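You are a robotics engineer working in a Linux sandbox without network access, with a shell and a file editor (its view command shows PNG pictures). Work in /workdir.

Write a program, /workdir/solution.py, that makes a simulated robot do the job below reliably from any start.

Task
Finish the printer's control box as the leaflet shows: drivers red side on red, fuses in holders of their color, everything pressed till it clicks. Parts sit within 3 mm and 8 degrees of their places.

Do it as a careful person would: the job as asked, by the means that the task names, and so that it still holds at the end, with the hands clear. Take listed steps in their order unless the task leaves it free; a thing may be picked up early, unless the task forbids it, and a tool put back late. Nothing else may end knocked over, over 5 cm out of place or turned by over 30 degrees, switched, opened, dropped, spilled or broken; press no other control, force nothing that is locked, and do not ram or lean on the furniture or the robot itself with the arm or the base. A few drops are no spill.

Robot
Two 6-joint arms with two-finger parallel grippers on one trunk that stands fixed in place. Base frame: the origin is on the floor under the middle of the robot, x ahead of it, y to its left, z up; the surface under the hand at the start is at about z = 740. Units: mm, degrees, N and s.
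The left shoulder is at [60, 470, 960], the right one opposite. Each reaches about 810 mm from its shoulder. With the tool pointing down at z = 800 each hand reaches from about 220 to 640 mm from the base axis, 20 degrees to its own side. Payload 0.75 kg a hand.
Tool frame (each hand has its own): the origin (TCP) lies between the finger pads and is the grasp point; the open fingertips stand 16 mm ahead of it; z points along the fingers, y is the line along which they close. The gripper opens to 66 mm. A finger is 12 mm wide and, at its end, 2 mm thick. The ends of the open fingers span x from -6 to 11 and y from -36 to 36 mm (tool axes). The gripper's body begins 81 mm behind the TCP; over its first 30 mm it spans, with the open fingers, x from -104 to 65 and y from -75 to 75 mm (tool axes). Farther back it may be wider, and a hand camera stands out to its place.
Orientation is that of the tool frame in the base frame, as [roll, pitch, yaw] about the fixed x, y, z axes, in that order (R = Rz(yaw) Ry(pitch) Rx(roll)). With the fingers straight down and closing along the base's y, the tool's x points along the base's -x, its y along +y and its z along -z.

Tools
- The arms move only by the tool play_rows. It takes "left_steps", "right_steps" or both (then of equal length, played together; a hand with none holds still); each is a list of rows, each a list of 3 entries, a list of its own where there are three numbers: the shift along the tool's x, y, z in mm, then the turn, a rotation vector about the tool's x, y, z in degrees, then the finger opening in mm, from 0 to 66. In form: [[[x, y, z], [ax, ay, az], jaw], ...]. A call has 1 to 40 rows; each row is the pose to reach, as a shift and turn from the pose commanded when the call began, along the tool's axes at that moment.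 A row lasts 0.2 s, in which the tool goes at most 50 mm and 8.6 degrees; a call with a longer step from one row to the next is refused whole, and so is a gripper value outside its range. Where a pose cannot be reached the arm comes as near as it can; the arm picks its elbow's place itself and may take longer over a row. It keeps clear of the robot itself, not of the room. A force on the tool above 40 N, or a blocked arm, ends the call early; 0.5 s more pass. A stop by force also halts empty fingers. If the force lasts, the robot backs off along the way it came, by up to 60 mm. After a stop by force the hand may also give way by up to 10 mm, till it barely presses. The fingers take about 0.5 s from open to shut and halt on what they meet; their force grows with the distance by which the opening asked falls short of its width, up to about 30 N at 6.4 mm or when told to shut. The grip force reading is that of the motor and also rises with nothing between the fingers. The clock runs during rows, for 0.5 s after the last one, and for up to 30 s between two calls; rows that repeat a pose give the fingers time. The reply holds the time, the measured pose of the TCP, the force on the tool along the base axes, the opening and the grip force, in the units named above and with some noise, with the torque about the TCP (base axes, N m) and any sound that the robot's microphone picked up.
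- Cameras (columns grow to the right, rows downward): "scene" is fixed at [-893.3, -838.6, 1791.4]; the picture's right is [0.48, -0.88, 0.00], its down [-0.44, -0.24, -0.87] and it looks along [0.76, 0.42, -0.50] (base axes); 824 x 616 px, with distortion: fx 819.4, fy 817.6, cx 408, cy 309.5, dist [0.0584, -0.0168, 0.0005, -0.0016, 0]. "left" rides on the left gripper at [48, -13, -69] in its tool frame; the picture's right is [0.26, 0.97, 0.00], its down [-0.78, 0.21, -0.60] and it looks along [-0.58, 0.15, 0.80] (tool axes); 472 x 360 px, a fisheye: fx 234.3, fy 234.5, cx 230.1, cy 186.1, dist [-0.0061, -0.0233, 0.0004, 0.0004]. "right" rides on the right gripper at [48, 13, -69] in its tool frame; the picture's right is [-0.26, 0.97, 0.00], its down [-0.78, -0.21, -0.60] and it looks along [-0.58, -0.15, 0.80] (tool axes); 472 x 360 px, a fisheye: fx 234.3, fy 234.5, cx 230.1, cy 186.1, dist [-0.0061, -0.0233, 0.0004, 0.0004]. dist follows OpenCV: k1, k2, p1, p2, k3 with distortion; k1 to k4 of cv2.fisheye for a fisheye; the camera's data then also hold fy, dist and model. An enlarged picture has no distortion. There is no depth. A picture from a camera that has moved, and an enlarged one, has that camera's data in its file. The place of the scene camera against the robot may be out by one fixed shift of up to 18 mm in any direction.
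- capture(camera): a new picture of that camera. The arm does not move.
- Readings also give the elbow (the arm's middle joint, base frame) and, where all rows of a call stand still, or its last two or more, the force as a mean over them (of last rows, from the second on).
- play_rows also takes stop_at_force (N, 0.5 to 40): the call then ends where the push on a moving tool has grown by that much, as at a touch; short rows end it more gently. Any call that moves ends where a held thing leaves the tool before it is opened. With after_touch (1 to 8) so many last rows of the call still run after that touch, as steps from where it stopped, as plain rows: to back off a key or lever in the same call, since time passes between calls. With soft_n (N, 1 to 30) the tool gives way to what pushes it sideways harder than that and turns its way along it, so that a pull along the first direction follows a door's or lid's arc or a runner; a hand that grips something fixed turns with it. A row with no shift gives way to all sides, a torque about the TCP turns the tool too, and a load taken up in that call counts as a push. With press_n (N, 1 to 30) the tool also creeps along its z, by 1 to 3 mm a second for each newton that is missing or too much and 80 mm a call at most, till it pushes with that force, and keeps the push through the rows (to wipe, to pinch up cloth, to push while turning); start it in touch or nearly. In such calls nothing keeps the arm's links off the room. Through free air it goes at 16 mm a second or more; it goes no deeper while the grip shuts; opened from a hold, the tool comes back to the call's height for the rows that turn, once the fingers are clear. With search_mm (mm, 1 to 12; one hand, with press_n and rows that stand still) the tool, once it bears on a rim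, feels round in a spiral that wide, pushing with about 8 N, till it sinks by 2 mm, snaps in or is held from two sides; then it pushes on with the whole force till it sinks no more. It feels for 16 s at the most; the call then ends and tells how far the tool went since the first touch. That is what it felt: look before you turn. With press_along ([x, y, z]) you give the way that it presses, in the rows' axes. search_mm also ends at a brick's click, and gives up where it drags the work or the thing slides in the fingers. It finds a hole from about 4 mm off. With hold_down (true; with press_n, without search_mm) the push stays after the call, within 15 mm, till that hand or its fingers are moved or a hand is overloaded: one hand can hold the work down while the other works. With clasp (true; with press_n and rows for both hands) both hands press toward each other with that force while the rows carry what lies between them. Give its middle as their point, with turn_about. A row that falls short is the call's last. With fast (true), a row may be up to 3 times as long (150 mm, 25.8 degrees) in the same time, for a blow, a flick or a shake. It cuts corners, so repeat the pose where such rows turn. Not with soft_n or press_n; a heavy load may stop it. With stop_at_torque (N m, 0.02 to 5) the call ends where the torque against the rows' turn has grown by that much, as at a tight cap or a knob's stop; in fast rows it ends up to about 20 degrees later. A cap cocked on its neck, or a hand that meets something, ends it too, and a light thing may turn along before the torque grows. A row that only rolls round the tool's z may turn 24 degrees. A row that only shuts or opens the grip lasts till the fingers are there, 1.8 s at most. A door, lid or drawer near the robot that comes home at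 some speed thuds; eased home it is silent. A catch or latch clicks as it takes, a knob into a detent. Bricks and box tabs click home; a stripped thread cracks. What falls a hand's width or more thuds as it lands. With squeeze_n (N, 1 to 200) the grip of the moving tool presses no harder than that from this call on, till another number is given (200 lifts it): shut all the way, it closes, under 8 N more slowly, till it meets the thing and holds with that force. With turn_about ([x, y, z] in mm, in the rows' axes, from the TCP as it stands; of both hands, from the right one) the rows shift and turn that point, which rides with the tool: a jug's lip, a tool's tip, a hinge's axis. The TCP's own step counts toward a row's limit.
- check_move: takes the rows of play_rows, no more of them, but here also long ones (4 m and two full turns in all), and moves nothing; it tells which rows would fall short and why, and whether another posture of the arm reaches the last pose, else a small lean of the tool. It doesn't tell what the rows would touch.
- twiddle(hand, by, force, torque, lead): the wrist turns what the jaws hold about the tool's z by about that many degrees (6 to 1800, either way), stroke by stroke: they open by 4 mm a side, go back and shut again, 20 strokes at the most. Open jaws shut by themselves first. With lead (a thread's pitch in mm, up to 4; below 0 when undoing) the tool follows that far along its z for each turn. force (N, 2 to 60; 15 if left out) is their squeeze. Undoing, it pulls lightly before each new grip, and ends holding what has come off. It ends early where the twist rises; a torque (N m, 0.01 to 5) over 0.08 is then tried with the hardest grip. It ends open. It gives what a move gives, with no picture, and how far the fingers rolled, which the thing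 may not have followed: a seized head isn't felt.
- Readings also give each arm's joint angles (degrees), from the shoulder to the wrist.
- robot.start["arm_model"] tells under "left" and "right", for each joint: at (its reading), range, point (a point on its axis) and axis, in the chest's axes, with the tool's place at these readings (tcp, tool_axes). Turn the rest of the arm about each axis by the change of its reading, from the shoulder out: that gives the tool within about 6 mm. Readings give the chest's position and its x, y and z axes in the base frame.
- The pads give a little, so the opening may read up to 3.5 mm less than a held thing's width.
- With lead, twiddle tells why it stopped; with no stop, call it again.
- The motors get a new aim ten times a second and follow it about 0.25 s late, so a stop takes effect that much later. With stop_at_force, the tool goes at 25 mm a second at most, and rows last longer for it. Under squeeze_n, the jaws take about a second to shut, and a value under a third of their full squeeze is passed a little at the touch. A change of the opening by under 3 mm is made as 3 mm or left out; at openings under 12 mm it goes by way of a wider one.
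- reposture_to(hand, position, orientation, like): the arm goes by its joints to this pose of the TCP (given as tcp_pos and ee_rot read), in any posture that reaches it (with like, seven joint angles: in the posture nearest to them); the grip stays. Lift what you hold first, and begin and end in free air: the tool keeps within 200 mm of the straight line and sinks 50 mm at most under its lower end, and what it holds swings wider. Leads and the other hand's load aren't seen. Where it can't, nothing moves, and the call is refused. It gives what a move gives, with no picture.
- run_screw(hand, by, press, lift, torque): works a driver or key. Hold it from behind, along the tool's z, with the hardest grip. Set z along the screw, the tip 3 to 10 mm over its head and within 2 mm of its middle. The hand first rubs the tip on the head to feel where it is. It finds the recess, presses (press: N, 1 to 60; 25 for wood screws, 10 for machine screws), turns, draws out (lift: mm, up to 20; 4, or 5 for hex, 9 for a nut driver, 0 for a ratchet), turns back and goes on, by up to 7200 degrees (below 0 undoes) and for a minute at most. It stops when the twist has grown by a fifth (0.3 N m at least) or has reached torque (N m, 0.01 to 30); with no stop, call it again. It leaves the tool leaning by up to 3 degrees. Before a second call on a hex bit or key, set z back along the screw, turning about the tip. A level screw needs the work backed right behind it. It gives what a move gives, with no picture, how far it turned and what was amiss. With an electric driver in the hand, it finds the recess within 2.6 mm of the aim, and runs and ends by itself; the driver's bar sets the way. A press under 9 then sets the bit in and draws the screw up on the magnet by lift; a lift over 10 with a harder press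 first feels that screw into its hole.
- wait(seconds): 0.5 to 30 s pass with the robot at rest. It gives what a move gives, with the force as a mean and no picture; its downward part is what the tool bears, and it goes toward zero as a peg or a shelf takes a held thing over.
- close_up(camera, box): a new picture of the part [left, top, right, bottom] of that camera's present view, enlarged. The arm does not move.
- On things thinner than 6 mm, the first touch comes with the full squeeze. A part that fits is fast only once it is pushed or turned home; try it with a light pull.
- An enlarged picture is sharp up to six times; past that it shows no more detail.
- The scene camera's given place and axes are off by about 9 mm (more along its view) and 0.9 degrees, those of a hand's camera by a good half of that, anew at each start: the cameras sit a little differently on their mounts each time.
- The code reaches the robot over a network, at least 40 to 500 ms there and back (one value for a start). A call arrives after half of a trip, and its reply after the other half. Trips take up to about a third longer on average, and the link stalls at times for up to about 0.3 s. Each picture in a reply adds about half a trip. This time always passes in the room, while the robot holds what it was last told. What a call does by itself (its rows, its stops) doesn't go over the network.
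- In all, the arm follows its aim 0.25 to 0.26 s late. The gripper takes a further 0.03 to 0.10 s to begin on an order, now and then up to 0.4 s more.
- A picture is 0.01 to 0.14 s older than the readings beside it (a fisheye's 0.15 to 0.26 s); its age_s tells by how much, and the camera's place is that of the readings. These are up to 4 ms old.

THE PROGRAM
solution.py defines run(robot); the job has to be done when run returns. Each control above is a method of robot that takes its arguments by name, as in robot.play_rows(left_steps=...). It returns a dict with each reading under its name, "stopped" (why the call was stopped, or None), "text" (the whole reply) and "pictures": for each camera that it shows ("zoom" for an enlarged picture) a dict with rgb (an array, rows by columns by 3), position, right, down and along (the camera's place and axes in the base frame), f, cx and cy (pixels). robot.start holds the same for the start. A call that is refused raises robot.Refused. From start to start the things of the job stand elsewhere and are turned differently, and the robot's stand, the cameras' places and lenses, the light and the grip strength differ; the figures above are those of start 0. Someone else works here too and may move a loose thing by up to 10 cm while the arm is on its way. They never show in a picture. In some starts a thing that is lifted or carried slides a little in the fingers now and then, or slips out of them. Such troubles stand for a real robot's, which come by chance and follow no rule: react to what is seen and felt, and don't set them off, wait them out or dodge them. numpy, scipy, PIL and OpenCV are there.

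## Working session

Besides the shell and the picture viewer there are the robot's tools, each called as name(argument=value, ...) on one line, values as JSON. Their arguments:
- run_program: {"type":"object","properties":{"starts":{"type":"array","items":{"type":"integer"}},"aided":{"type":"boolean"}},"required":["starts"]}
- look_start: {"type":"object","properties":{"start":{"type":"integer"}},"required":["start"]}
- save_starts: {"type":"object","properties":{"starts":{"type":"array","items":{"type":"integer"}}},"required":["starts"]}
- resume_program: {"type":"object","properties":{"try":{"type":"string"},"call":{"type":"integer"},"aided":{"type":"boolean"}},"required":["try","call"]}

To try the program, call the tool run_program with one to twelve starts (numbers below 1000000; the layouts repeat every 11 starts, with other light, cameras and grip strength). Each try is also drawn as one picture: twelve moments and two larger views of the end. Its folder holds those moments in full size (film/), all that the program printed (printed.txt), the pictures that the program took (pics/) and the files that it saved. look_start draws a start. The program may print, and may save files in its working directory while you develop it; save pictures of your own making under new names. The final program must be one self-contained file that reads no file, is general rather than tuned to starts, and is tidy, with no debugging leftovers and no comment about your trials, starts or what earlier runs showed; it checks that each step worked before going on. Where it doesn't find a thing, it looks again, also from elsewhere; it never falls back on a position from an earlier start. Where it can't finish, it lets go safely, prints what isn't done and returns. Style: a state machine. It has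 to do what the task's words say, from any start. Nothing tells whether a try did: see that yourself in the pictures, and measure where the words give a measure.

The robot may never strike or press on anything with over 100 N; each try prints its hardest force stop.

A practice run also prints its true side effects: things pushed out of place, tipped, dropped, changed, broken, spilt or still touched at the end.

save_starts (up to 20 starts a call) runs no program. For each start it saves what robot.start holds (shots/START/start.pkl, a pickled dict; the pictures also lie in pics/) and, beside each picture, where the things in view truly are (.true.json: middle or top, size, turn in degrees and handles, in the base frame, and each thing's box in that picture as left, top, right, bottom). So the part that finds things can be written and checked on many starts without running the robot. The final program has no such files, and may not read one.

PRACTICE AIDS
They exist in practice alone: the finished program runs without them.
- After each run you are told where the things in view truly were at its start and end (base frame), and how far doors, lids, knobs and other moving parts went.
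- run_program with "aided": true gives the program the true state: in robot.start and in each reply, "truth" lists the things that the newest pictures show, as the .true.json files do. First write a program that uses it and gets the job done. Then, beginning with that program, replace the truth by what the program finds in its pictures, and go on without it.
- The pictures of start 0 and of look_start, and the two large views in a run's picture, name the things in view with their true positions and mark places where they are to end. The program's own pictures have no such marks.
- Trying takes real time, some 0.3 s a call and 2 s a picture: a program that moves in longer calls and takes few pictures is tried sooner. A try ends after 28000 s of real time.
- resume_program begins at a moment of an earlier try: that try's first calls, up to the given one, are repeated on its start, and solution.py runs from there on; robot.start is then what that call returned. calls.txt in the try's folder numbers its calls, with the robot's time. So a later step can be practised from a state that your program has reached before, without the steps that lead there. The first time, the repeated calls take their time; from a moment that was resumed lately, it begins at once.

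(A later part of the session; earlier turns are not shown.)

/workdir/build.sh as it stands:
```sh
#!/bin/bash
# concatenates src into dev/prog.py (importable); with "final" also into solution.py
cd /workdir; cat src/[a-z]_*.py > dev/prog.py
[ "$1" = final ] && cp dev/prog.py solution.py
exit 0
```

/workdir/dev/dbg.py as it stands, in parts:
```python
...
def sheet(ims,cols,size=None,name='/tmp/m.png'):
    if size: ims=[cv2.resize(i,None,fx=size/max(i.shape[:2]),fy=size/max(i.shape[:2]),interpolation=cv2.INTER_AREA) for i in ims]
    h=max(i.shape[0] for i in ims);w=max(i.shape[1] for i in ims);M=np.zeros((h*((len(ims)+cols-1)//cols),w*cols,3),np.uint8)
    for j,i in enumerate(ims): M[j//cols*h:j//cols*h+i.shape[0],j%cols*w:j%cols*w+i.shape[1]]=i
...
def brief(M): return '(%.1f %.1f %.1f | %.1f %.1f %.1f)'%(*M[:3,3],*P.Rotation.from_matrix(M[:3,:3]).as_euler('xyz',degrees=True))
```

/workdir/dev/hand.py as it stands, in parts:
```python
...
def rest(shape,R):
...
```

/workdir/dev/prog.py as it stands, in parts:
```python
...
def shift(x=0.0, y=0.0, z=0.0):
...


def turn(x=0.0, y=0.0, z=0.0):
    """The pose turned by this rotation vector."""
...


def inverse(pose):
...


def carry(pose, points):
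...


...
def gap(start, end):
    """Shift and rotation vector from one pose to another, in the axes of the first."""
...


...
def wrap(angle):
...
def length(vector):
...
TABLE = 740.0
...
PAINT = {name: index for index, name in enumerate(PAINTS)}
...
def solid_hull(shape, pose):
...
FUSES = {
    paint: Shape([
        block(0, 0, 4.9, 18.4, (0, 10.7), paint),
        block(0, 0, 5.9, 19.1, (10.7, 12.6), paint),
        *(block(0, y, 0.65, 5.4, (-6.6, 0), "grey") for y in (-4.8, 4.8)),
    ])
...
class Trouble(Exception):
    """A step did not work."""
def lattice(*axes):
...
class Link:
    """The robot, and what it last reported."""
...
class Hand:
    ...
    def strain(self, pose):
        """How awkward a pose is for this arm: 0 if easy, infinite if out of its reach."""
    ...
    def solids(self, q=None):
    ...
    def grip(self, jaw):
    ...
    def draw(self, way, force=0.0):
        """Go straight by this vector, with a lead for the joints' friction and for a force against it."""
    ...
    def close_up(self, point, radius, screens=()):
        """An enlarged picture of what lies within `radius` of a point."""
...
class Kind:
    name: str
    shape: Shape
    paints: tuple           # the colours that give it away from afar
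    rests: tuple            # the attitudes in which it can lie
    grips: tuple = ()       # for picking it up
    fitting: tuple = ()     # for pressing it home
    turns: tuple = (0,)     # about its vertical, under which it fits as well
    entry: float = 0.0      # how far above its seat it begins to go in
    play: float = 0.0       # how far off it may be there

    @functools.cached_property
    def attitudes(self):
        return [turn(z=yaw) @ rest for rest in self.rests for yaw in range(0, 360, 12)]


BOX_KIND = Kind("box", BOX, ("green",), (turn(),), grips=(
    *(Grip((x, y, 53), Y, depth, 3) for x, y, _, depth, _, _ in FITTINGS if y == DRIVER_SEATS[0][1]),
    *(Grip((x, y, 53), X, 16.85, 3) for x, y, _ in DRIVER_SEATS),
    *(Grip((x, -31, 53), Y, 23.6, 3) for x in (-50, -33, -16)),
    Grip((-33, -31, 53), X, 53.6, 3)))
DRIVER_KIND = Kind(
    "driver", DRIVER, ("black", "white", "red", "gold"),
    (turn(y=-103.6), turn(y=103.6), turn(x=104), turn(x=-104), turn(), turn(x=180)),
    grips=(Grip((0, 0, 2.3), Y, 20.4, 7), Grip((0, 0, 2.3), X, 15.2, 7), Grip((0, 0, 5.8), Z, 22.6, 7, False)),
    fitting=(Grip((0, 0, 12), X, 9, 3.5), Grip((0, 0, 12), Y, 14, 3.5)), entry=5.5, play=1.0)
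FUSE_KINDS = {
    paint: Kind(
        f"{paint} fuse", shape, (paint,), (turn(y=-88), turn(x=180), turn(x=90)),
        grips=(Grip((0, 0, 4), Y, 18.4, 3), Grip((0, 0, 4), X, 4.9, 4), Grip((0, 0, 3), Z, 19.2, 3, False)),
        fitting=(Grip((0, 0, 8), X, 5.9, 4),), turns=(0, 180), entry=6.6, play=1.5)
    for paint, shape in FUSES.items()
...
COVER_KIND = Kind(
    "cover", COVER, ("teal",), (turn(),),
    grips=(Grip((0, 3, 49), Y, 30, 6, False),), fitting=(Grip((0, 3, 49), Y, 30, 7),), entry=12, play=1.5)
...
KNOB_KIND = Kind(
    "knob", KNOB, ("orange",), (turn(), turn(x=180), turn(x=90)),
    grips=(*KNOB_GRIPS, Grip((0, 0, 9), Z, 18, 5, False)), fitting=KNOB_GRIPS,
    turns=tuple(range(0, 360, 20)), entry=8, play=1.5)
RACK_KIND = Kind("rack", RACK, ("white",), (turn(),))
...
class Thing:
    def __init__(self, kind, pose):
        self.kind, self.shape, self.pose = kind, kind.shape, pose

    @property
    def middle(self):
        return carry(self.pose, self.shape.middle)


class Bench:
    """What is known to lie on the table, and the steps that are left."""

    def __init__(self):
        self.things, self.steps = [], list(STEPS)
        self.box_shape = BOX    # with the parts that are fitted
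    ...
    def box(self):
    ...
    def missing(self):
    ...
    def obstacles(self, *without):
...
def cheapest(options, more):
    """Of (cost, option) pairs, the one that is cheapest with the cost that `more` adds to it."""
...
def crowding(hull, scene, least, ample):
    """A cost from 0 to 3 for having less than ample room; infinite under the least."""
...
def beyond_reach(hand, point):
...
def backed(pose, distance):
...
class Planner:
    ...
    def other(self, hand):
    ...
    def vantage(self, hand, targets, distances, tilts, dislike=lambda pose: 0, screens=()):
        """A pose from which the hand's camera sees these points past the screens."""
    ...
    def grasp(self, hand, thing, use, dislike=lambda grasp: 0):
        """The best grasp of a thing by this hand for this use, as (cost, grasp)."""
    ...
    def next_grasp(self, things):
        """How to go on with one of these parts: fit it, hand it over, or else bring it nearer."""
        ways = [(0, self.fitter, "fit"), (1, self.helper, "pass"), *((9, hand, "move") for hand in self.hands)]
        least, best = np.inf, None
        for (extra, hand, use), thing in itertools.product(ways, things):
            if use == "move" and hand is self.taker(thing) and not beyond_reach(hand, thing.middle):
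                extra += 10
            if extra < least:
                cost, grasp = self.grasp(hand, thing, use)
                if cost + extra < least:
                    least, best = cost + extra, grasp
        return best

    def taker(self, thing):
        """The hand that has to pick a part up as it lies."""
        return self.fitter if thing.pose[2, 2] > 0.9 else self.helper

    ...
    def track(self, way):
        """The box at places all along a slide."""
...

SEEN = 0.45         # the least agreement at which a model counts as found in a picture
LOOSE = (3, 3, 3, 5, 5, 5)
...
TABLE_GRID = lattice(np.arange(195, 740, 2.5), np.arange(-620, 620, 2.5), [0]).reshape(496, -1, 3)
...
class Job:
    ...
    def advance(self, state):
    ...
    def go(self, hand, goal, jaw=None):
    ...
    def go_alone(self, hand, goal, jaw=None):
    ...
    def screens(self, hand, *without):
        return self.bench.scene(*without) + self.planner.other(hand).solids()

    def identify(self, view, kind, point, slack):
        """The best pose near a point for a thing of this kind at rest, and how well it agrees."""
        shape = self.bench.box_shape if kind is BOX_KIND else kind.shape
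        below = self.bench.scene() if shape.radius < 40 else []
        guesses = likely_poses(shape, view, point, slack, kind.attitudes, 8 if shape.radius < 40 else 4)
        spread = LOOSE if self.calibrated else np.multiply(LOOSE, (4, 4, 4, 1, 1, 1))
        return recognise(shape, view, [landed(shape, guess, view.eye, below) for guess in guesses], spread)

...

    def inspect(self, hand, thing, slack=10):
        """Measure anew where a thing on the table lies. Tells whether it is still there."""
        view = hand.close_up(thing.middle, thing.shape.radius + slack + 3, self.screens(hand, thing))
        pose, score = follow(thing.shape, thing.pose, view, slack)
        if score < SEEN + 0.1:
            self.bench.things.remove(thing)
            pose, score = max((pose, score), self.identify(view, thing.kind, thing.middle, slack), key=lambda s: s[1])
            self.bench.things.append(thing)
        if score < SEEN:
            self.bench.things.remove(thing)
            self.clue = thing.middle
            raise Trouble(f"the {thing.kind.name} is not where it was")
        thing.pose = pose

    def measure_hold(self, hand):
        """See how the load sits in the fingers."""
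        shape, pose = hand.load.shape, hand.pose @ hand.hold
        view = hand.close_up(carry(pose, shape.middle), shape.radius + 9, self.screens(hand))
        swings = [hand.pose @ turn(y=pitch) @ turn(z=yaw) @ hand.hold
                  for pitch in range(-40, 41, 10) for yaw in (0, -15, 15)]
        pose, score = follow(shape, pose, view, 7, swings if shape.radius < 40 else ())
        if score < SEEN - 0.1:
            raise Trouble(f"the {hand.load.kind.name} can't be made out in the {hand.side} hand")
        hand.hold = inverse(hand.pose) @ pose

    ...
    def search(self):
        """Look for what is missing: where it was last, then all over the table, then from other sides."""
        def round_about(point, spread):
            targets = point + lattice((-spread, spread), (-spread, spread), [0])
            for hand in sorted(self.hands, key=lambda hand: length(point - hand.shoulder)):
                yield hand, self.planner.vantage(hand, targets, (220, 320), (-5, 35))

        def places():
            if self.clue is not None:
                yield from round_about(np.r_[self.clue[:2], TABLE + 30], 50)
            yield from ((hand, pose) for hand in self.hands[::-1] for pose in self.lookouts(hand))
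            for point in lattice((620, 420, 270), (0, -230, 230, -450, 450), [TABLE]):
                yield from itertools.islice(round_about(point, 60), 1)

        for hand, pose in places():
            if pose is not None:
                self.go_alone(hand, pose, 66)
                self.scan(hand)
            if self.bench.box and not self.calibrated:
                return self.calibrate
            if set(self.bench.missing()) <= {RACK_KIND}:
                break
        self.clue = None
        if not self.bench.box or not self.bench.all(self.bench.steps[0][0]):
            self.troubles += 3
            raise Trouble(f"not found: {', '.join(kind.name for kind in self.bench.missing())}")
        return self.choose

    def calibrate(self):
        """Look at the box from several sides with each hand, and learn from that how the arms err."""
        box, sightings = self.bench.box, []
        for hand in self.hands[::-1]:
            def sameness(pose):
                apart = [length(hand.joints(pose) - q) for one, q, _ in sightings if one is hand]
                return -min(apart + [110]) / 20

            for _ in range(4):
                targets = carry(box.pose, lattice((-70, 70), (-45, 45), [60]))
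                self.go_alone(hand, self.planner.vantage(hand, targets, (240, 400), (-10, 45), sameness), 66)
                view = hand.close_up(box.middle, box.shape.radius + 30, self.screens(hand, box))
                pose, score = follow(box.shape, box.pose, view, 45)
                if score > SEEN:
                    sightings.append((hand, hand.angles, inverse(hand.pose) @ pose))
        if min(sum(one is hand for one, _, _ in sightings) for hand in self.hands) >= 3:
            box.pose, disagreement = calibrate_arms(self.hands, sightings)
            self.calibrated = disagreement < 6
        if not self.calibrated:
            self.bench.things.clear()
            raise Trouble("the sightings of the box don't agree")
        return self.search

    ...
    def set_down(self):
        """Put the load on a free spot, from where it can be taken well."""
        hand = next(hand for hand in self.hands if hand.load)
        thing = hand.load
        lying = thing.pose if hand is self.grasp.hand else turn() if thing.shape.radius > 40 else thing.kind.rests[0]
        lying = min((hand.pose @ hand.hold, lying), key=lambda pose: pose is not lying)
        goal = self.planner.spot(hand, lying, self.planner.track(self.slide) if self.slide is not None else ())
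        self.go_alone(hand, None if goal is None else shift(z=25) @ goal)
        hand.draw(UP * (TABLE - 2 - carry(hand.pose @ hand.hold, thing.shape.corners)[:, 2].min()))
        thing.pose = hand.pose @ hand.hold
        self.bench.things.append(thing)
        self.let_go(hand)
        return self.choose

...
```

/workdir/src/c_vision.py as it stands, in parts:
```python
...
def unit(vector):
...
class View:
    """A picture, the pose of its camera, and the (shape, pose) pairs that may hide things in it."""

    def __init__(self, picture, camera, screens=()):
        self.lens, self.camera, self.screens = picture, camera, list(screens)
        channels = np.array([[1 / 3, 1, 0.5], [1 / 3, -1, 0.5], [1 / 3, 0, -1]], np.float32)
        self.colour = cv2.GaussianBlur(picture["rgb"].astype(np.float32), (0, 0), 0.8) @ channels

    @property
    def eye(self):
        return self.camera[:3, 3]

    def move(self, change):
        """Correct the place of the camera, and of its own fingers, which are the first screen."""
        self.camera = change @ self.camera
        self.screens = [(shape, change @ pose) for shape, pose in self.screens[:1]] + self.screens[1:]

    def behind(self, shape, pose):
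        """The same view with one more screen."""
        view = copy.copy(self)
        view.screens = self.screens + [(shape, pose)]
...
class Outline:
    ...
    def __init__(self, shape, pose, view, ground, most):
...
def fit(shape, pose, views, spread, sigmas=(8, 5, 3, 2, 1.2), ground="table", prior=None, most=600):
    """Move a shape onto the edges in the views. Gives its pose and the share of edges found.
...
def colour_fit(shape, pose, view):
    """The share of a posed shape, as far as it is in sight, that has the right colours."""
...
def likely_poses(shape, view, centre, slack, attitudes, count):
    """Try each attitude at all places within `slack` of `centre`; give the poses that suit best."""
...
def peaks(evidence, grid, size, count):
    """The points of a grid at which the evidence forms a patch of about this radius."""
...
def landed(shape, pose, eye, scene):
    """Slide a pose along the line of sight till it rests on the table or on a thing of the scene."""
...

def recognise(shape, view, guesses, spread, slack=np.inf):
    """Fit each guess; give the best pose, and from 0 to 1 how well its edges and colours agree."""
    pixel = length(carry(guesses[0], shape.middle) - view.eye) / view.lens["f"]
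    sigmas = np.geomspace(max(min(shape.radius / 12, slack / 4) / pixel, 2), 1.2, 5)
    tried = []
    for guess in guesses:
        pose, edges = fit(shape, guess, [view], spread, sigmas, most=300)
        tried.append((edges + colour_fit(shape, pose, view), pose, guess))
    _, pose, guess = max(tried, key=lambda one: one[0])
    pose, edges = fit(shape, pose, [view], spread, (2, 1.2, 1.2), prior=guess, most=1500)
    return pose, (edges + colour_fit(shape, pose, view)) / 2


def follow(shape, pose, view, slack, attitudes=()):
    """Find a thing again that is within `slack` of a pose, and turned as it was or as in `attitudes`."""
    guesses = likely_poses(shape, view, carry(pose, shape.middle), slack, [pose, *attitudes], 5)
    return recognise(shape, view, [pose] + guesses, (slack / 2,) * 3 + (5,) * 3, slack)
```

View /tmp/m.png

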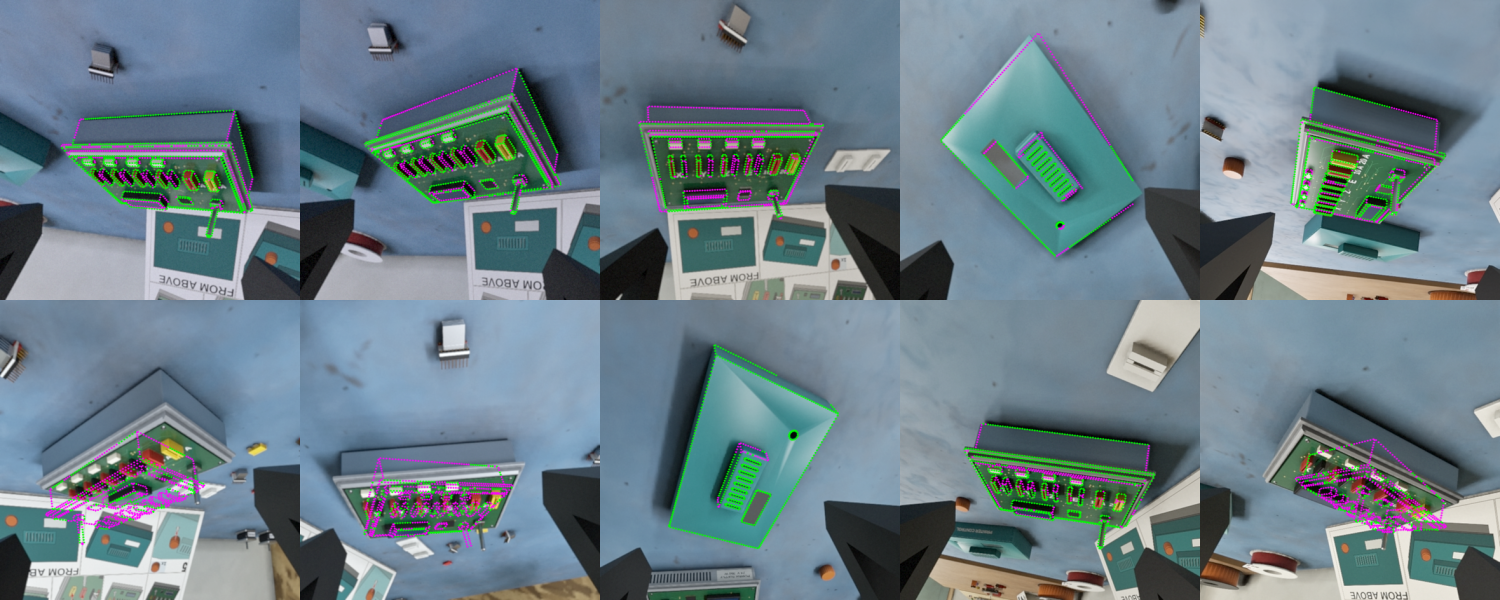

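```bash
cd /workdir && cat > dev/ed.py <<'E'
import re
def sub(f,a,b):
    f='/workdir/src/'+f;s=open(f).read(); assert s.count(a)==1,(f,s.count(a),a); open(f,'w').write(s.replace(a,b))
def redef(f,name,new):
    """replace a def (any indent) by new text"""
    f='/workdir/src/'+f;s=open(f).read()
    m=re.search(r'^( *)def '+name+r'\(.*?(?=\n+(?:\1|)(?:[^ \n)])|\n*\Z)',s,re.S|re.M);assert m,name
    open(f,'w').write(s[:m.start()]+new.strip('\n')+s[m.end():])
E
python3 - <<'E'
import sys;sys.path.insert(0,'dev')
from ed import *
redef('c_vision.py','recognise','''
def recognise(shape, view, guesses, spread, slack=np.inf):
    """Fit each guess; give the best pose, and from 0 to 1 how well its edges and colours agree."""
    sight = carry(guesses[0], shape.middle) - view.eye
    reach = min(shape.radius / 12, slack / 4)
    sigmas = np.geomspace(max(reach * view.lens["f"] / length(sight), 2), 1.2, 5)

    def tried(guess):
        pose, edges = fit(shape, guess, [view], spread, sigmas, most=300)
        return 2 * edges + colour_fit(shape, pose, view), pose, guess

    best = max(map(tried, guesses), key=lambda one: one[0])
    ways = 1.5 * reach * np.r_[best[1][:3, :2].T, [3 * unit(sight)]]
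    _, pose, guess = max(best, *(tried(shift(*way) @ best[1]) for way in np.r_[ways, -ways]), key=lambda one: one[0])
    pose, edges = fit(shape, pose, [view], spread, (2, 1.2, 1.2), prior=guess, most=1500)
    return pose, (2 * edges + colour_fit(shape, pose, view)) / 3
''')
f='g_job.py'
sub(f,'''        return self.bench.scene(*without) + self.planner.other(hand).solids()''','''        return self.bench.obstacles(*without) + self.planner.other(hand).solids()''')
redef(f,'identify','''
    def identify(self, view, thing, slack):
        """The best pose at rest for a thing near its present one, and how well that agrees."""
        shape, below = thing.shape, [] if thing.kind.large else self.bench.scene(thing)
        spread = LOOSE if self.calibrated else np.multiply(LOOSE, (4, 4, 4, 1, 1, 1))
        guesses = likely_poses(shape, view, thing.middle, slack, thing.kind.attitudes, 4 if thing.kind.large else 8)
        pose, score = recognise(shape, view, [landed(shape, guess, view.eye, below) for guess in guesses], spread)
        return recognise(shape, view, [pose, pose @ turn(z=180)], spread) if thing.kind.large else (pose, score)
''')
redef(f,'scan','''
    def scan(self, hand, kinds):
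        """Take an overview, and a close look at each patch that has the colours of something missing."""
        overview = hand.overview(self.screens(hand))
        for kind in kinds:
            thing = Thing(kind, shift(), self.bench.box_shape if kind is BOX_KIND else kind.shape)
            shape, size = thing.shape, kind.shape.radius
            grid = TABLE_GRID + (0, 0, TABLE + shape.middle[2])
            overview.screens = overview.screens[:1] + self.screens(hand)
            evidence = overview.evidence(grid)[[PAINT[paint] for paint in kind.paints]].max(0)
            evidence *= length(grid - overview.eye) < 400 + 2 * size
            for point in peaks(evidence, grid, size, 1 if kind.large else 5 if kind is DRIVER_KIND else 2):
                if kind not in self.bench.missing():
                    break
                thing = Thing(kind, shift(*point - shape.middle), shape)
                if kind.large:
                    rough = likely_poses(shape, overview, point, 0.7 * size, kind.attitudes, 1)[0]
                    thing.pose = landed(shape, rough, overview.eye, [])
                    self.go(hand, self.planner.vantage(hand, thing.top, (290, 360), (-10, 20)))
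                view = hand.close_up(thing.middle, 1.3 * size + 12, self.screens(hand))
                thing.pose, score = self.identify(view, thing, 0.4 * size + 6)
                if score > SEEN:
                    self.bench.things.append(thing)
''')
redef(f,'inspect','''
    def inspect(self, hand, thing, slack=10):
        """Measure anew where a thing on the table lies."""
        view = hand.close_up(thing.middle, thing.shape.radius + slack + 3, self.screens(hand, thing))
        pose, score = follow(thing.shape, thing.pose, view, slack)
        if score < SEEN + 0.1:
            pose, score = max((pose, score), self.identify(view, thing, slack), key=lambda found: found[1])
        if score < SEEN:
            self.bench.things.remove(thing)
            self.clue = thing.middle
            raise Trouble(f"the {thing.kind.name} is not where it was")
        thing.pose = pose
''')
sub(f,'''        for hand, pose in places():
            if pose is not None:
                self.go_alone(hand, pose, 66)
                self.scan(hand)
            if self.bench.box and not self.calibrated:
                return self.calibrate
            if set(self.bench.missing()) <= {RACK_KIND}:
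                break
''','''        for group in ([BOX_KIND], [COVER_KIND], [RACK_KIND, KNOB_KIND, *FUSE_KINDS.values(), DRIVER_KIND]):
            for hand, pose in places():
                wanted = [kind for kind in group if kind in self.bench.missing()]
                if set(wanted) <= {RACK_KIND}:
                    break
                if pose is not None:
                    self.go_alone(hand, pose, 66)
                    self.scan(hand, wanted)
            if not self.calibrated:
                break
        if self.bench.box and not self.calibrated:
            return self.calibrate
''')
sub(f,'''                targets = carry(box.pose, lattice((-70, 70), (-45, 45), [60]))
                self.go_alone(hand, self.planner.vantage(hand, targets, (240, 400), (-10, 45), sameness), 66)
''','''                self.go_alone(hand, self.planner.vantage(hand, box.top, (240, 400), (-10, 40), sameness), 66)
''')
sub(f,'swings if shape.radius < 40 else ()','() if hand.load.kind.large else swings')
sub(f,'''        lying = thing.pose if hand is self.grasp.hand else turn() if thing.shape.radius > 40 else thing.kind.rests[0]
        lying = min((hand.pose @ hand.hold, lying), key=lambda pose: pose is not lying)
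        goal = self.planner.spot(hand, lying, self.planner.track(self.slide) if self.slide is not None else ())
''','''        goal = self.planner.spot(hand, () if self.slide is None else self.planner.track(self.slide))
''')
sub(f,'SEEN = 0.45 ','SEEN = 0.44 ')
f='f_plan.py'
redef(f,'spot','''
    def spot(self, hand, keep_free):
        """A hand pose that sets the load down at rest, where it can be taken well."""
        thing, shape = hand.load, hand.load.shape
        scene, options = self.bench.obstacles() + list(keep_free), []
        up = -hand.hold[2, :3]
        rests = [rest @ turn(z=yaw) for rest in thing.kind.rests for yaw in thing.kind.turns]
        lying = max(rests, key=lambda rest: rest[2, :3] @ up) @ shift(*-shape.middle)
        lying = shift(z=TABLE - carry(lying, shape.corners)[:, 2].min()) @ lying
        taker = self.taker(lying)
        for x, y, yaw in self.random.uniform((225, -520, 0), (620, 520, 360), (4000, 3)):
            pose = shift(x, y) @ turn(z=yaw) @ lying
            cost = beyond_reach(taker, pose[:3, 3]) / 12 + length(pose[:3, 3] - hand.pose[:3, 3]) / 400
            options.append((cost + hand.strain(pose @ inverse(hand.hold)), pose))

        def more(pose):
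            hull = np.vstack([hand.hull(backed(pose @ inverse(hand.hold), back), hand.width + 14) for back in (0, 30)])
            under = solid_hull(shape, pose) * (1, 1, 0, 0) + (0, 0, TABLE + 3, 0)
            edge = max(215 - under[:, 0].min(), 0) / 5
            return crowding(hull, scene, 8, 22) + crowding(under, scene, 8, 40) + edge

        pose = cheapest(options, more)[1]
        return None if pose is None else pose @ inverse(hand.hold)
''')
sub(f,'''    def taker(self, thing):
        """The hand that has to pick a part up as it lies."""
        return self.fitter if thing.pose[2, 2] > 0.9 else self.helper''','''    def taker(self, pose):
        """The hand that has to pick up a part which lies so."""
        return self.fitter if pose[2, 2] > 0.9 else self.helper''')
sub(f,'self.taker(thing) and','self.taker(thing.pose) and')
f='e_bench.py'
sub(f,'''    @functools.cached_property''','''    @property
    def large(self):
        return self.shape.radius > 80

    @functools.cached_property''')
sub(f,'''    def __init__(self, kind, pose):
        self.kind, self.shape, self.pose = kind, kind.shape, pose
''','''    def __init__(self, kind, pose, shape):
        self.kind, self.pose, self.shape = kind, pose, shape
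''')
sub(f,'''self.shape.middle)
''','''self.shape.middle)

    @property
    def top(self):
        """Four points just above the thing."""
        low, high = self.shape.corners.min(0), self.shape.corners.max(0)
        return carry(self.pose, lattice(*0.7 * np.c_[low, high][:2], [min(high[2], 60) + 2]))
''')
E
cat > dev/wrap.py <<'E'
"""dev wrapper: logs, overlays, pickles for resume"""
import sys,os,pickle,time,io,json,traceback
import numpy as np,cv2
import prog as P, dbg
from dbg import brief
np.set_printoptions(precision=1,suppress=True,linewidth=200)
N=[0];CALLS=[0];J=[None];LOG=[]
def log(*a):
    s=' '.join(map(str,a));LOG.append(s);open('log.txt','a').write(s+'\n')
def name(sh):
    for k,v in list(vars(P).items())+[('FUSE'+c[0],s) for c,s in P.FUSES.items()]:
        if v is sh: return k
    return 'BOX+' if sh.radius>100 else 'fingers'
def save(sh,pose,views,score,tag,ground='table'):
    N[0]+=1;os.makedirs('ov',exist_ok=True)
    ims=[dbg.draw(sh,pose,v,ground=ground) for v in views]
    for i,im in enumerate(ims):
        cv2.putText(im,'%d %s %s %.2f'%(N[0],tag,name(sh),score),(4,24),0,.7,(255,255,0),2)
        cv2.imwrite('ov/%03d%s.jpg'%(N[0],'ab'[i] if len(ims)>1 else ''),im[...,::-1],[1,92])
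    log('   #%d c%d %s %s %.2f %s'%(N[0],CALLS[0],tag,name(sh),score,brief(pose)))
_r=P.recognise
def recognise(sh,v,*a,**k):
    X,s=_r(sh,v,*a,**k);f=sys._getframe(1);save(sh,X,[v],s,f.f_back.f_code.co_name[:12]);return X,s
P.recognise=recognise
_b=P.best_fit
def best_fit(sh,g,views,*a,**k):
    X,s=_b(sh,g,views,*a,**k);save(sh,X,views,s,'fit','any');return X,s
P.best_fit=best_fit
_c=P.Link.call
def call(self,n,**a):
    CALLS[0]+=1;t=time.time();r=_c(self,n,**a);T[n]=T.get(n,0)+time.time()-t
    if r.get('heard'): log('   c%d heard'%CALLS[0],r['heard'])
    if r.get('stopped'): log('   c%d stopped'%CALLS[0],r['stopped'])
    if 'out of reach' in r['text']: i=r['text'].index('out of reach');log('   c%d'%CALLS[0],r['text'][max(0,i-80):i+160])
    return r
T={}
P.Link.call=call
def trace(cls,n,fmt):
    f=getattr(cls,n)
    def g(self,*a,**k):
        t=time.time()
        try: r=f(self,*a,**k)
        except P.Trouble: log('  ',n,'failed',fmt(self,a,None));raise
        log('  ',n,fmt(self,a,r));return r
    g.__name__=n;setattr(cls,n,g)
def F(h): return np.array(h.link.latest[h.side+'_wrist_force'])
trace(P.Hand,'line_up',lambda h,a,r:'c%d %s miss %s'%(CALLS[0],h.side,P.gap(a[0],h.pose)))
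trace(P.Job,'close_on',lambda j,a,r:'c%d %s miss %s w %.1f F %s'%(CALLS[0],a[0].side,P.gap(a[1],a[0].pose),a[0].width,F(a[0])))
trace(P.Job,'measure_seating',lambda j,a,r:'c%d %s F %s hold %s'%(CALLS[0],r,F(j.planner.fitter),brief(j.planner.fitter.hold)))
trace(P.Job,'measure_hold',lambda j,a,r:'%s w %.1f'%(brief(a[0].hold),a[0].width))
_ca=P.calibrate_arms
def ca(h,s):
    r=_ca(h,s);log('   calib',len(s),'%.1f'%r[1],brief(r[0]),h[0].error,h[1].error);return r
P.calibrate_arms=ca
def ids():
    d={k:v for k,v in vars(P).items() if isinstance(v,(P.Kind,P.Shape))}
    d.update({'FK'+k:v for k,v in P.FUSE_KINDS.items()});d.update({'FS'+k:v for k,v in P.FUSES.items()});return d
def dump(job,state):
    I={id(v):k for k,v in ids().items()};I[id(job.link)]='link'
    class K(pickle.Pickler):
        def persistent_id(s,o): return I.get(id(o))
    os.makedirs('marks',exist_ok=True);K(open('marks/%d.pkl'%CALLS[0],'wb')).dump((job,state.__name__,N[0],{k:v for k,v in job.link.latest.items() if k not in('pictures','truth')}))
def load(f,link):
    D=ids();D['link']=link
    class U(pickle.Unpickler):
        def persistent_load(s,k): return D[k]
    return U(open(f,'rb')).load()
def run(robot,mark=None,limit=1500,stop=None,state=None):
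    t0=time.time()
    if mark and robot.start['time_s']>0:
        link=P.Link(robot);job,st,N[0],link.latest=load(mark,link);CALLS[0]=int(os.path.basename(mark)[:-4]);state=getattr(job,state or st)
    else: job=P.Job(robot);state=job.wake
    J[0]=job
    try:
      while state and CALLS[0]<limit and not(stop and stop(job,state)):
        dump(job,state);log('%s c%d t%.0f real%.0f'%(state.__name__.upper(),CALLS[0],job.link.latest['time_s'],time.time()-t0))
        out=sys.stdout;sys.stdout=b=io.StringIO();was=state
        try: state=job.advance(state)
        finally: sys.stdout=out
        if b.getvalue(): log('!!',b.getvalue().strip());print('c%d'%CALLS[0],b.getvalue().strip())
        if was.__name__=='choose' and state and state.__name__=='pick':
            g=job.grasp;log('   plan',g.hand.side,g.use,g.thing.kind.name,brief(g.pose),'tilt %.0f'%np.degrees(np.arccos(-g.pose[2,2].clip(-1,1))),'skew %.0f'%P.length(P.gap(g.thing.pose,g.pose@g.hold)[3:]),'w',g.grip.width,g.opening,'slide',job.slide)
      if state: dump(job,state)
    except Exception: log(traceback.format_exc());print(traceback.format_exc()[-600:])
    log('END c%d real %.0f'%(CALLS[0],time.time()-t0),{k:round(v) for k,v in T.items()});print('end c%d left %d real %.0f'%(CALLS[0],len(job.bench.steps)+len(job.skipped),time.time()-t0))
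E
cat > dev/mk.sh <<'E'
#!/bin/bash
# dev/mk.sh "<args of wrap.run>" : builds and writes a dev solution.py
cd /workdir; ./build.sh; (cd dev; python3 -c "import prog") || exit 1
printf "import sys; sys.path.insert(0,'/workdir/dev')\nimport wrap\ndef run(robot): wrap.run(robot,$1)\n" > solution.py
E
cat > dev/ov.py <<'E'
import sys,glob,cv2,numpy as np
# ov.py RUN cols size n1 n2-n3 ...   (RUN:n also works)
from dbg import sheet
ims=[]
for a in sys.argv[4:]:
    run,a=a.split(':') if ':' in a else (sys.argv[1],a);d=glob.glob(f'/workdir/runs/{run}*')[0]
    lo,hi=(a.split('-')*2)[:2]
    for n in range(int(lo),int(hi)+1): ims+=[cv2.imread(f)[...,::-1] for f in sorted(glob.glob(f'{d}/ov/{n:03d}*.jpg'))]
sheet(ims,int(sys.argv[2]),int(sys.argv[3]))
E
chmod +x dev/mk.sh; dev/mk.sh "stop=lambda j,s:s.__name__=='pick'"
```

```text
(no output)
```

run_program(starts=[4,0,7])

```text
start 4: the program ran to its end; ended at 158 s after 91 calls; force stops 0; side effects: none; picture: runs/029_start4/film.png
truly, at the start (base frame, mm): control box middle [555.0, -6.0, 784.0], turned -7.0 degrees; stepper driver middle [585.0, 391.0, 747.0], turned 8.0 degrees; stepper driver middle [470.0, 272.0, 747.0], turned 56.0 degrees; stepper driver middle [392.0, 126.0, 747.0], turned -59.0 degrees; stepper driver middle [453.0, 120.0, 747.0], turned 126.0 degrees; red fuse middle [492.0, 318.0, 743.0], turned -119.0 degrees; yellow fuse middle [581.0, 220.0, 743.0], turned 45.0 degrees; box cover middle [553.0, -211.0, 768.0], turned -102.0 degrees; menu knob middle [408.0, -92.0, 749.0], turned 123.0 degrees; fuse rack middle [647.0, 255.0, 746.0], turned -90.0 degrees
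truly, at the end (base frame, mm): control box middle [555.0, -6.0, 784.0], turned -7.0 degrees; stepper driver middle [585.0, 391.0, 747.0], turned 8.0 degrees; stepper driver middle [470.0, 272.0, 747.0], turned 56.0 degrees; stepper driver middle [392.0, 126.0, 747.0], turned -59.0 degrees; stepper driver middle [453.0, 120.0, 747.0], turned 126.0 degrees; red fuse middle [492.0, 318.0, 743.0], turned -119.0 degrees; yellow fuse middle [581.0, 220.0, 743.0], turned 45.0 degrees; box cover middle [553.0, -211.0, 768.0], turned -102.0 degrees; menu knob middle [408.0, -92.0, 749.0], turned 123.0 degrees; fuse rack middle [647.0, 255.0, 746.0], turned -90.0 degrees
end c91 left 8 real 299

start 0: the program ran to its end; ended at 877 s after 450 calls; force stops 0; side effects: none; picture: runs/029_start0/film.png
truly, at the start (base frame, mm): control box middle [620.0, -102.0, 784.0], turned 90.0 degrees; stepper driver middle [300.0, 68.0, 747.0], turned -118.0 degrees; stepper driver middle [480.0, 91.0, 747.0], turned 145.0 degrees; stepper driver middle [496.0, -108.0, 747.0], turned 156.0 degrees; stepper driver middle [422.0, -118.0, 747.0], turned -45.0 degrees; red fuse middle [593.0, 170.0, 743.0], turned -141.0 degrees; yellow fuse middle [495.0, 133.0, 743.0], turned -180.0 degrees; box cover middle [550.0, -367.0, 768.0], turned 28.0 degrees; menu knob middle [428.0, -229.0, 749.0], turned -43.0 degrees
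truly, at the end (base frame, mm): control box middle [620.0, -102.0, 784.0], turned 90.0 degrees; stepper driver middle [300.0, 68.0, 747.0], turned -118.0 degrees; stepper driver middle [480.0, 91.0, 747.0], turned 145.0 degrees; stepper driver middle [496.0, -108.0, 747.0], turned 156.0 degrees; stepper driver middle [422.0, -118.0, 747.0], turned -45.0 degrees; red fuse middle [593.0, 170.0, 743.0], turned -141.0 degrees; yellow fuse middle [495.0, 133.0, 743.0], turned -180.0 degrees; box cover middle [550.0, -367.0, 768.0], turned 28.0 degrees; menu knob middle [428.0, -229.0, 749.0], turned -43.0 degrees
c29 calibrate: the sightings of the box don't agree
c54 calibrate: the sightings of the box don't agree
c79 calibrate: the sightings of the box don't agree
c104 calibrate: the sightings of the box don't agree
c129 calibrate: the sightings of the box don't agree
c154 calibrate: the sightings of the box don't agree
c179 calibrate: the sightings of the box don't agree
c204 calibrate: the sightings of the box don't agree
c229 calibrate: the sightings of the box don't agree
c254 calibrate: the sightings of the box don't agree
c279 calibrate: the sightings of the box don't agree
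c304 calibrate: the sightings of the box don't agree
c329 calibrate: the sightings of the box don't agree
c354 calibrate: the sightings of the box don't agree
c379 calibrate: the sightings of the box don't agree
c404 calibrate: the sightings of the box don't agree
end c450 left 8 real 1318

start 7: the program ran to its end; ended at 141 s after 112 calls; force stops 0; side effects: none; picture: runs/029_start7/film.png
truly, at the start (base frame, mm): control box middle [596.0, 125.0, 784.0], turned 160.0 degrees; stepper driver middle [524.0, -8.0, 747.0], turned -109.0 degrees; stepper driver middle [401.0, 171.0, 747.0], turned -122.0 degrees; stepper driver middle [524.0, 338.0, 747.0], turned 165.0 degrees; stepper driver middle [627.0, 328.0, 747.0], turned -164.0 degrees; red fuse middle [670.0, 422.0, 743.0], turned 114.0 degrees; yellow fuse middle [564.0, 290.0, 743.0], turned -96.0 degrees; box cover middle [599.0, -141.0, 768.0], turned 4.0 degrees; menu knob middle [472.0, -72.0, 749.0], turned 0.0 degrees; fuse rack middle [697.0, 305.0, 746.0], turned -90.0 degrees
truly, at the end (base frame, mm): control box middle [596.0, 125.0, 784.0], turned 160.0 degrees; stepper driver middle [524.0, -8.0, 747.0], turned -109.0 degrees; stepper driver middle [401.0, 171.0, 747.0], turned -122.0 degrees; stepper driver middle [524.0, 338.0, 747.0], turned 165.0 degrees; stepper driver middle [627.0, 328.0, 747.0], turned -164.0 degrees; red fuse middle [670.0, 422.0, 743.0], turned 114.0 degrees; yellow fuse middle [564.0, 290.0, 743.0], turned -96.0 degrees; box cover middle [599.0, -141.0, 768.0], turned 4.0 degrees; menu knob middle [472.0, -72.0, 749.0], turned 0.0 degrees
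c10 search: no place for the right hand
c15 search: no place for the right hand
c20 search: no place for the right hand
c25 search: no place for the right hand
c30 search: no place for the right hand
c35 search: no place for the right hand
c40 search: no place for the right hand
c45 search: no place for the right hand
c50 search: no place for the right hand
c55 search: no place for the right hand
c60 search: no place for the right hand
c65 search: no place for the right hand
c70 search: no place for the right hand
c75 search: no place for the right hand
c80 search: no place for the right hand
c85 search: no place for the right hand
c90 search: no place for the right hand
c95 search: no place for the right hand
c100 search: no place for the right hand
c106 search: no place for the right hand
c111 search: no place for the right hand
c112 Not fitted: driver, driver, driver, driver, red fuse, yellow fuse, cover, knob.
end c112 left 8 real 211
```

```bash
cd /workdir && cut -c1-150 runs/029_start4/log.txt | head -120; sed -n 1,26p runs/029_start0/log.txt | cut -c1-220
```

```text
WAKE c0 t0 real0
   #1 c5 fit fingers 0.77 (-2.6 -2.7 -3.1 | -0.0 -0.0 0.1)
   #2 c8 fit fingers 0.82 (1.9 -1.8 -4.5 | -0.0 -0.0 0.0)
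SEARCH c8 t14 real26
   #3 c12 scan BOX 0.63 (550.4 -11.7 737.4 | -2.6 -0.2 0.2)
   #4 c12 scan BOX 0.63 (550.5 -11.6 737.4 | -2.4 -0.3 0.3)
CALIBRATE c12 t22 real39
   #5 c14 calibrate BOX 0.61 (552.9 -6.8 733.0 | -3.7 -3.2 0.1)
   #6 c16 calibrate BOX 0.56 (561.8 -10.5 744.0 | -5.2 -1.0 -1.5)
   #7 c18 calibrate BOX 0.67 (547.3 -9.9 731.8 | -1.1 -3.0 0.7)
   #8 c20 calibrate BOX 0.69 (553.5 -10.6 736.5 | -3.0 -1.7 0.1)
   #9 c23 calibrate BOX 0.52 (558.5 -8.2 739.3 | -0.2 -0.5 -6.1)
   #10 c25 calibrate BOX 0.50 (556.0 -9.0 740.9 | -0.6 -0.9 -6.0)
   #11 c27 calibrate BOX 0.59 (555.7 -6.7 738.3 | 0.3 -0.0 -6.0)
   #12 c29 calibrate BOX 0.60 (556.8 -7.9 739.2 | -0.2 -0.7 -6.0)
   calib 8 1.4 (555.6 -3.1 740.0 | 0.0 0.0 -6.3) [ 0.6 -0.3  0.4 -0.6  0.2  1.  -0.3 -0.4 -1.4  0.   0.1  0. ] [-0.2 -0.1  0.4  1.3 -1.4  6.6 -1.5 -0.
SEARCH c29 t66 real109
   #13 c34 scan COVER 0.80 (554.4 -207.5 740.6 | -0.1 -0.2 -101.3)
   #14 c34 scan COVER 0.80 (554.3 -207.5 740.7 | -0.2 -0.2 -101.3)
   #15 c37 scan FUSEy 0.00 (666.2 27.6 742.6 | -0.0 -88.0 72.0)
   #16 c38 scan DRIVER 0.08 (567.2 207.1 754.7 | -110.0 6.4 -13.9)
   #17 c39 scan DRIVER 0.00 (665.4 28.7 745.5 | 0.0 0.0 96.0)
   #18 c40 scan DRIVER -0.11 (579.1 4.0 780.1 | 0.3 2.0 -49.8)
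   #19 c41 scan DRIVER -0.00 (555.3 19.9 781.2 | 1.2 -3.4 -5.4)
   #20 c42 scan DRIVER 0.04 (497.5 20.0 779.9 | 105.3 -1.1 -11.3)
   #21 c45 scan RACK -0.06 (435.5 169.9 725.3 | 0.6 -2.8 27.8)
   #22 c46 scan KNOB 0.69 (409.2 -86.7 744.9 | 2.0 0.3 -71.4)
   #23 c47 scan DRIVER 0.69 (388.7 135.4 750.3 | -177.4 -75.3 -61.1)
   #24 c48 scan DRIVER 0.00 (219.2 -307.9 745.9 | 0.1 -0.5 1.6)
   #25 c49 scan DRIVER -0.01 (180.3 -51.6 757.3 | 179.9 0.0 -12.3)
   #26 c50 scan DRIVER -0.02 (216.1 -272.1 746.2 | -0.5 -0.1 155.3)
   #27 c51 scan DRIVER -0.01 (210.2 -28.5 739.5 | -0.0 0.1 -0.1)
   #28 c54 scan DRIVER 0.03 (192.8 -306.5 756.9 | -104.0 0.0 -95.9)
   #29 c55 scan DRIVER -0.04 (213.7 -404.3 751.0 | 1.6 0.0 107.6)
   #30 c56 scan DRIVER 0.00 (213.8 -371.9 745.2 | 2.0 0.3 92.0)
   #31 c57 scan DRIVER -0.14 (405.3 -106.9 756.7 | -0.3 2.3 -37.6)
   #32 c58 scan DRIVER -0.08 (181.5 -487.6 744.3 | -0.8 -0.5 0.7)
   #33 c64 scan RACK -0.01 (472.7 307.4 736.3 | -0.2 -14.5 -120.2)
   #34 c65 scan RACK -0.07 (616.5 430.7 727.4 | 1.5 -3.5 13.4)
   #35 c66 scan FUSEr 0.67 (484.9 323.2 737.8 | -14.2 -88.2 -103.9)
   #36 c67 scan FUSEy 0.82 (580.3 230.3 737.0 | 2.0 -88.8 44.2)
   #37 c68 scan DRIVER 0.72 (461.5 271.3 748.0 | -178.5 -76.0 55.5)
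   #38 c69 scan DRIVER 0.73 (452.6 119.5 749.5 | -178.5 -76.1 125.0)
   #39 c70 scan DRIVER 0.15 (634.3 283.0 749.2 | 165.6 72.6 -19.0)
   #40 c71 scan DRIVER -0.01 (605.9 -0.7 779.9 | -0.2 -0.1 -107.0)
   #41 c72 scan DRIVER 0.13 (628.5 234.9 750.8 | 104.8 2.2 -158.2)
   #42 c75 scan DRIVER 0.03 (203.5 349.1 741.2 | 0.1 -0.3 -12.1)
   #43 c76 scan DRIVER 0.02 (209.4 292.7 750.8 | -0.3 -1.5 0.7)
   #44 c77 scan DRIVER -0.01 (208.5 175.8 745.0 | 0.0 0.9 -12.6)
   #45 c78 scan DRIVER 0.05 (431.4 -114.6 752.9 | -104.0 -0.5 46.8)
   #46 c79 scan DRIVER -0.04 (180.3 243.3 745.6 | 0.1 -0.1 -143.9)
   #47 c82 scan RACK 0.06 (622.4 371.2 739.2 | 1.2 3.9 -75.8)
   #48 c83 scan DRIVER 0.24 (203.6 598.0 746.4 | -176.2 -75.9 -110.2)
   #49 c84 scan DRIVER 0.20 (201.9 526.1 745.5 | 0.0 0.1 -107.8)
   #50 c85 scan DRIVER 0.20 (183.2 441.6 740.1 | -0.0 0.2 -24.0)
   #51 c86 scan DRIVER 0.07 (205.4 357.1 745.5 | -0.1 -0.0 0.1)
   #52 c87 scan DRIVER 0.08 (207.8 370.4 745.4 | 0.3 -0.2 -22.5)
   #53 c90 scan RACK 0.62 (646.5 258.8 739.9 | -1.2 -0.0 -89.1)
   #54 c91 scan DRIVER 0.82 (575.9 393.7 749.2 | 179.8 -75.9 9.1)
CHOOSE c91 t156 real298
   plan right move knob (408.9 -86.9 749.8 | -179.3 0.0 -131.4) tilt 1 skew 0 w 24.4 38.4 slide [-152.8 -144.     0. ]
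END c91 real 299 {'reposture_to': 2, 'play_rows': 120, 'capture': 27, 'close_up': 106}
WAKE c0 t0 real0
   #1 c5 fit fingers 0.75 (2.2 -8.3 -0.6 | 0.0 0.0 -0.0)
   #2 c8 fit fingers 0.81 (1.6 -2.2 9.2 | 0.0 -0.0 -0.0)
SEARCH c8 t14 real25
   #3 c12 scan BOX 0.59 (612.2 -114.0 732.4 | 1.7 1.7 91.5)
   #4 c12 scan BOX 0.59 (612.2 -114.1 732.3 | 1.7 1.7 91.5)
CALIBRATE c12 t22 real39
   #5 c14 calibrate BOX 0.54 (611.4 -110.6 731.2 | 3.2 1.4 91.6)
   #6 c16 calibrate BOX 0.33 (624.1 -134.2 730.7 | 1.5 3.4 88.9)
   #7 c18 calibrate BOX 0.44 (608.8 -103.3 720.1 | 2.6 1.2 91.8)
   #8 c20 calibrate BOX 0.35 (626.1 -133.8 732.0 | 1.1 3.4 88.9)
   #9 c23 calibrate BOX 0.46 (621.4 -87.8 724.4 | 0.1 -3.5 87.9)
   #10 c25 calibrate BOX 0.15 (674.3 -97.9 728.2 | 3.1 4.0 88.3)
   #11 c27 calibrate BOX 0.13 (654.3 -94.5 743.4 | 5.6 1.5 90.4)
   #12 c29 calibrate BOX 0.20 (641.4 -92.2 744.3 | -3.4 0.1 91.2)
!! calibrate: the sightings of the box don't agree
RECOVER c29 t57 real100
SEARCH c32 t60 real106
   #13 c37 scan BOX 0.60 (611.6 -113.9 733.0 | 1.5 1.6 91.6)
   #14 c37 scan BOX 0.60 (611.6 -113.9 733.0 | 1.5 1.6 91.6)
CALIBRATE c37 t73 real127
   #15 c39 calibrate BOX 0.45 (616.4 -113.9 725.8 | 2.5 2.0 90.9)
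   #16 c41 calibrate BOX 0.36 (616.3 -129.9 732.9 | 2.9 3.2 89.3)
   #17 c43 calibrate BOX 0.36 (614.7 -130.4 732.6 | 3.2 3.0 89.4)
   #18 c45 calibrate BOX 0.56 (601.9 -93.1 740.1 | 1.5 -1.1 93.2)
   #19 c48 calibrate BOX 0.43 (617.9 -95.4 725.2 | -0.2 -3.5 87.6)
```

```bash
cd /workdir/dev && python3 ov.py 029_start0 4 380 5-12
```

```text
(no output)
```

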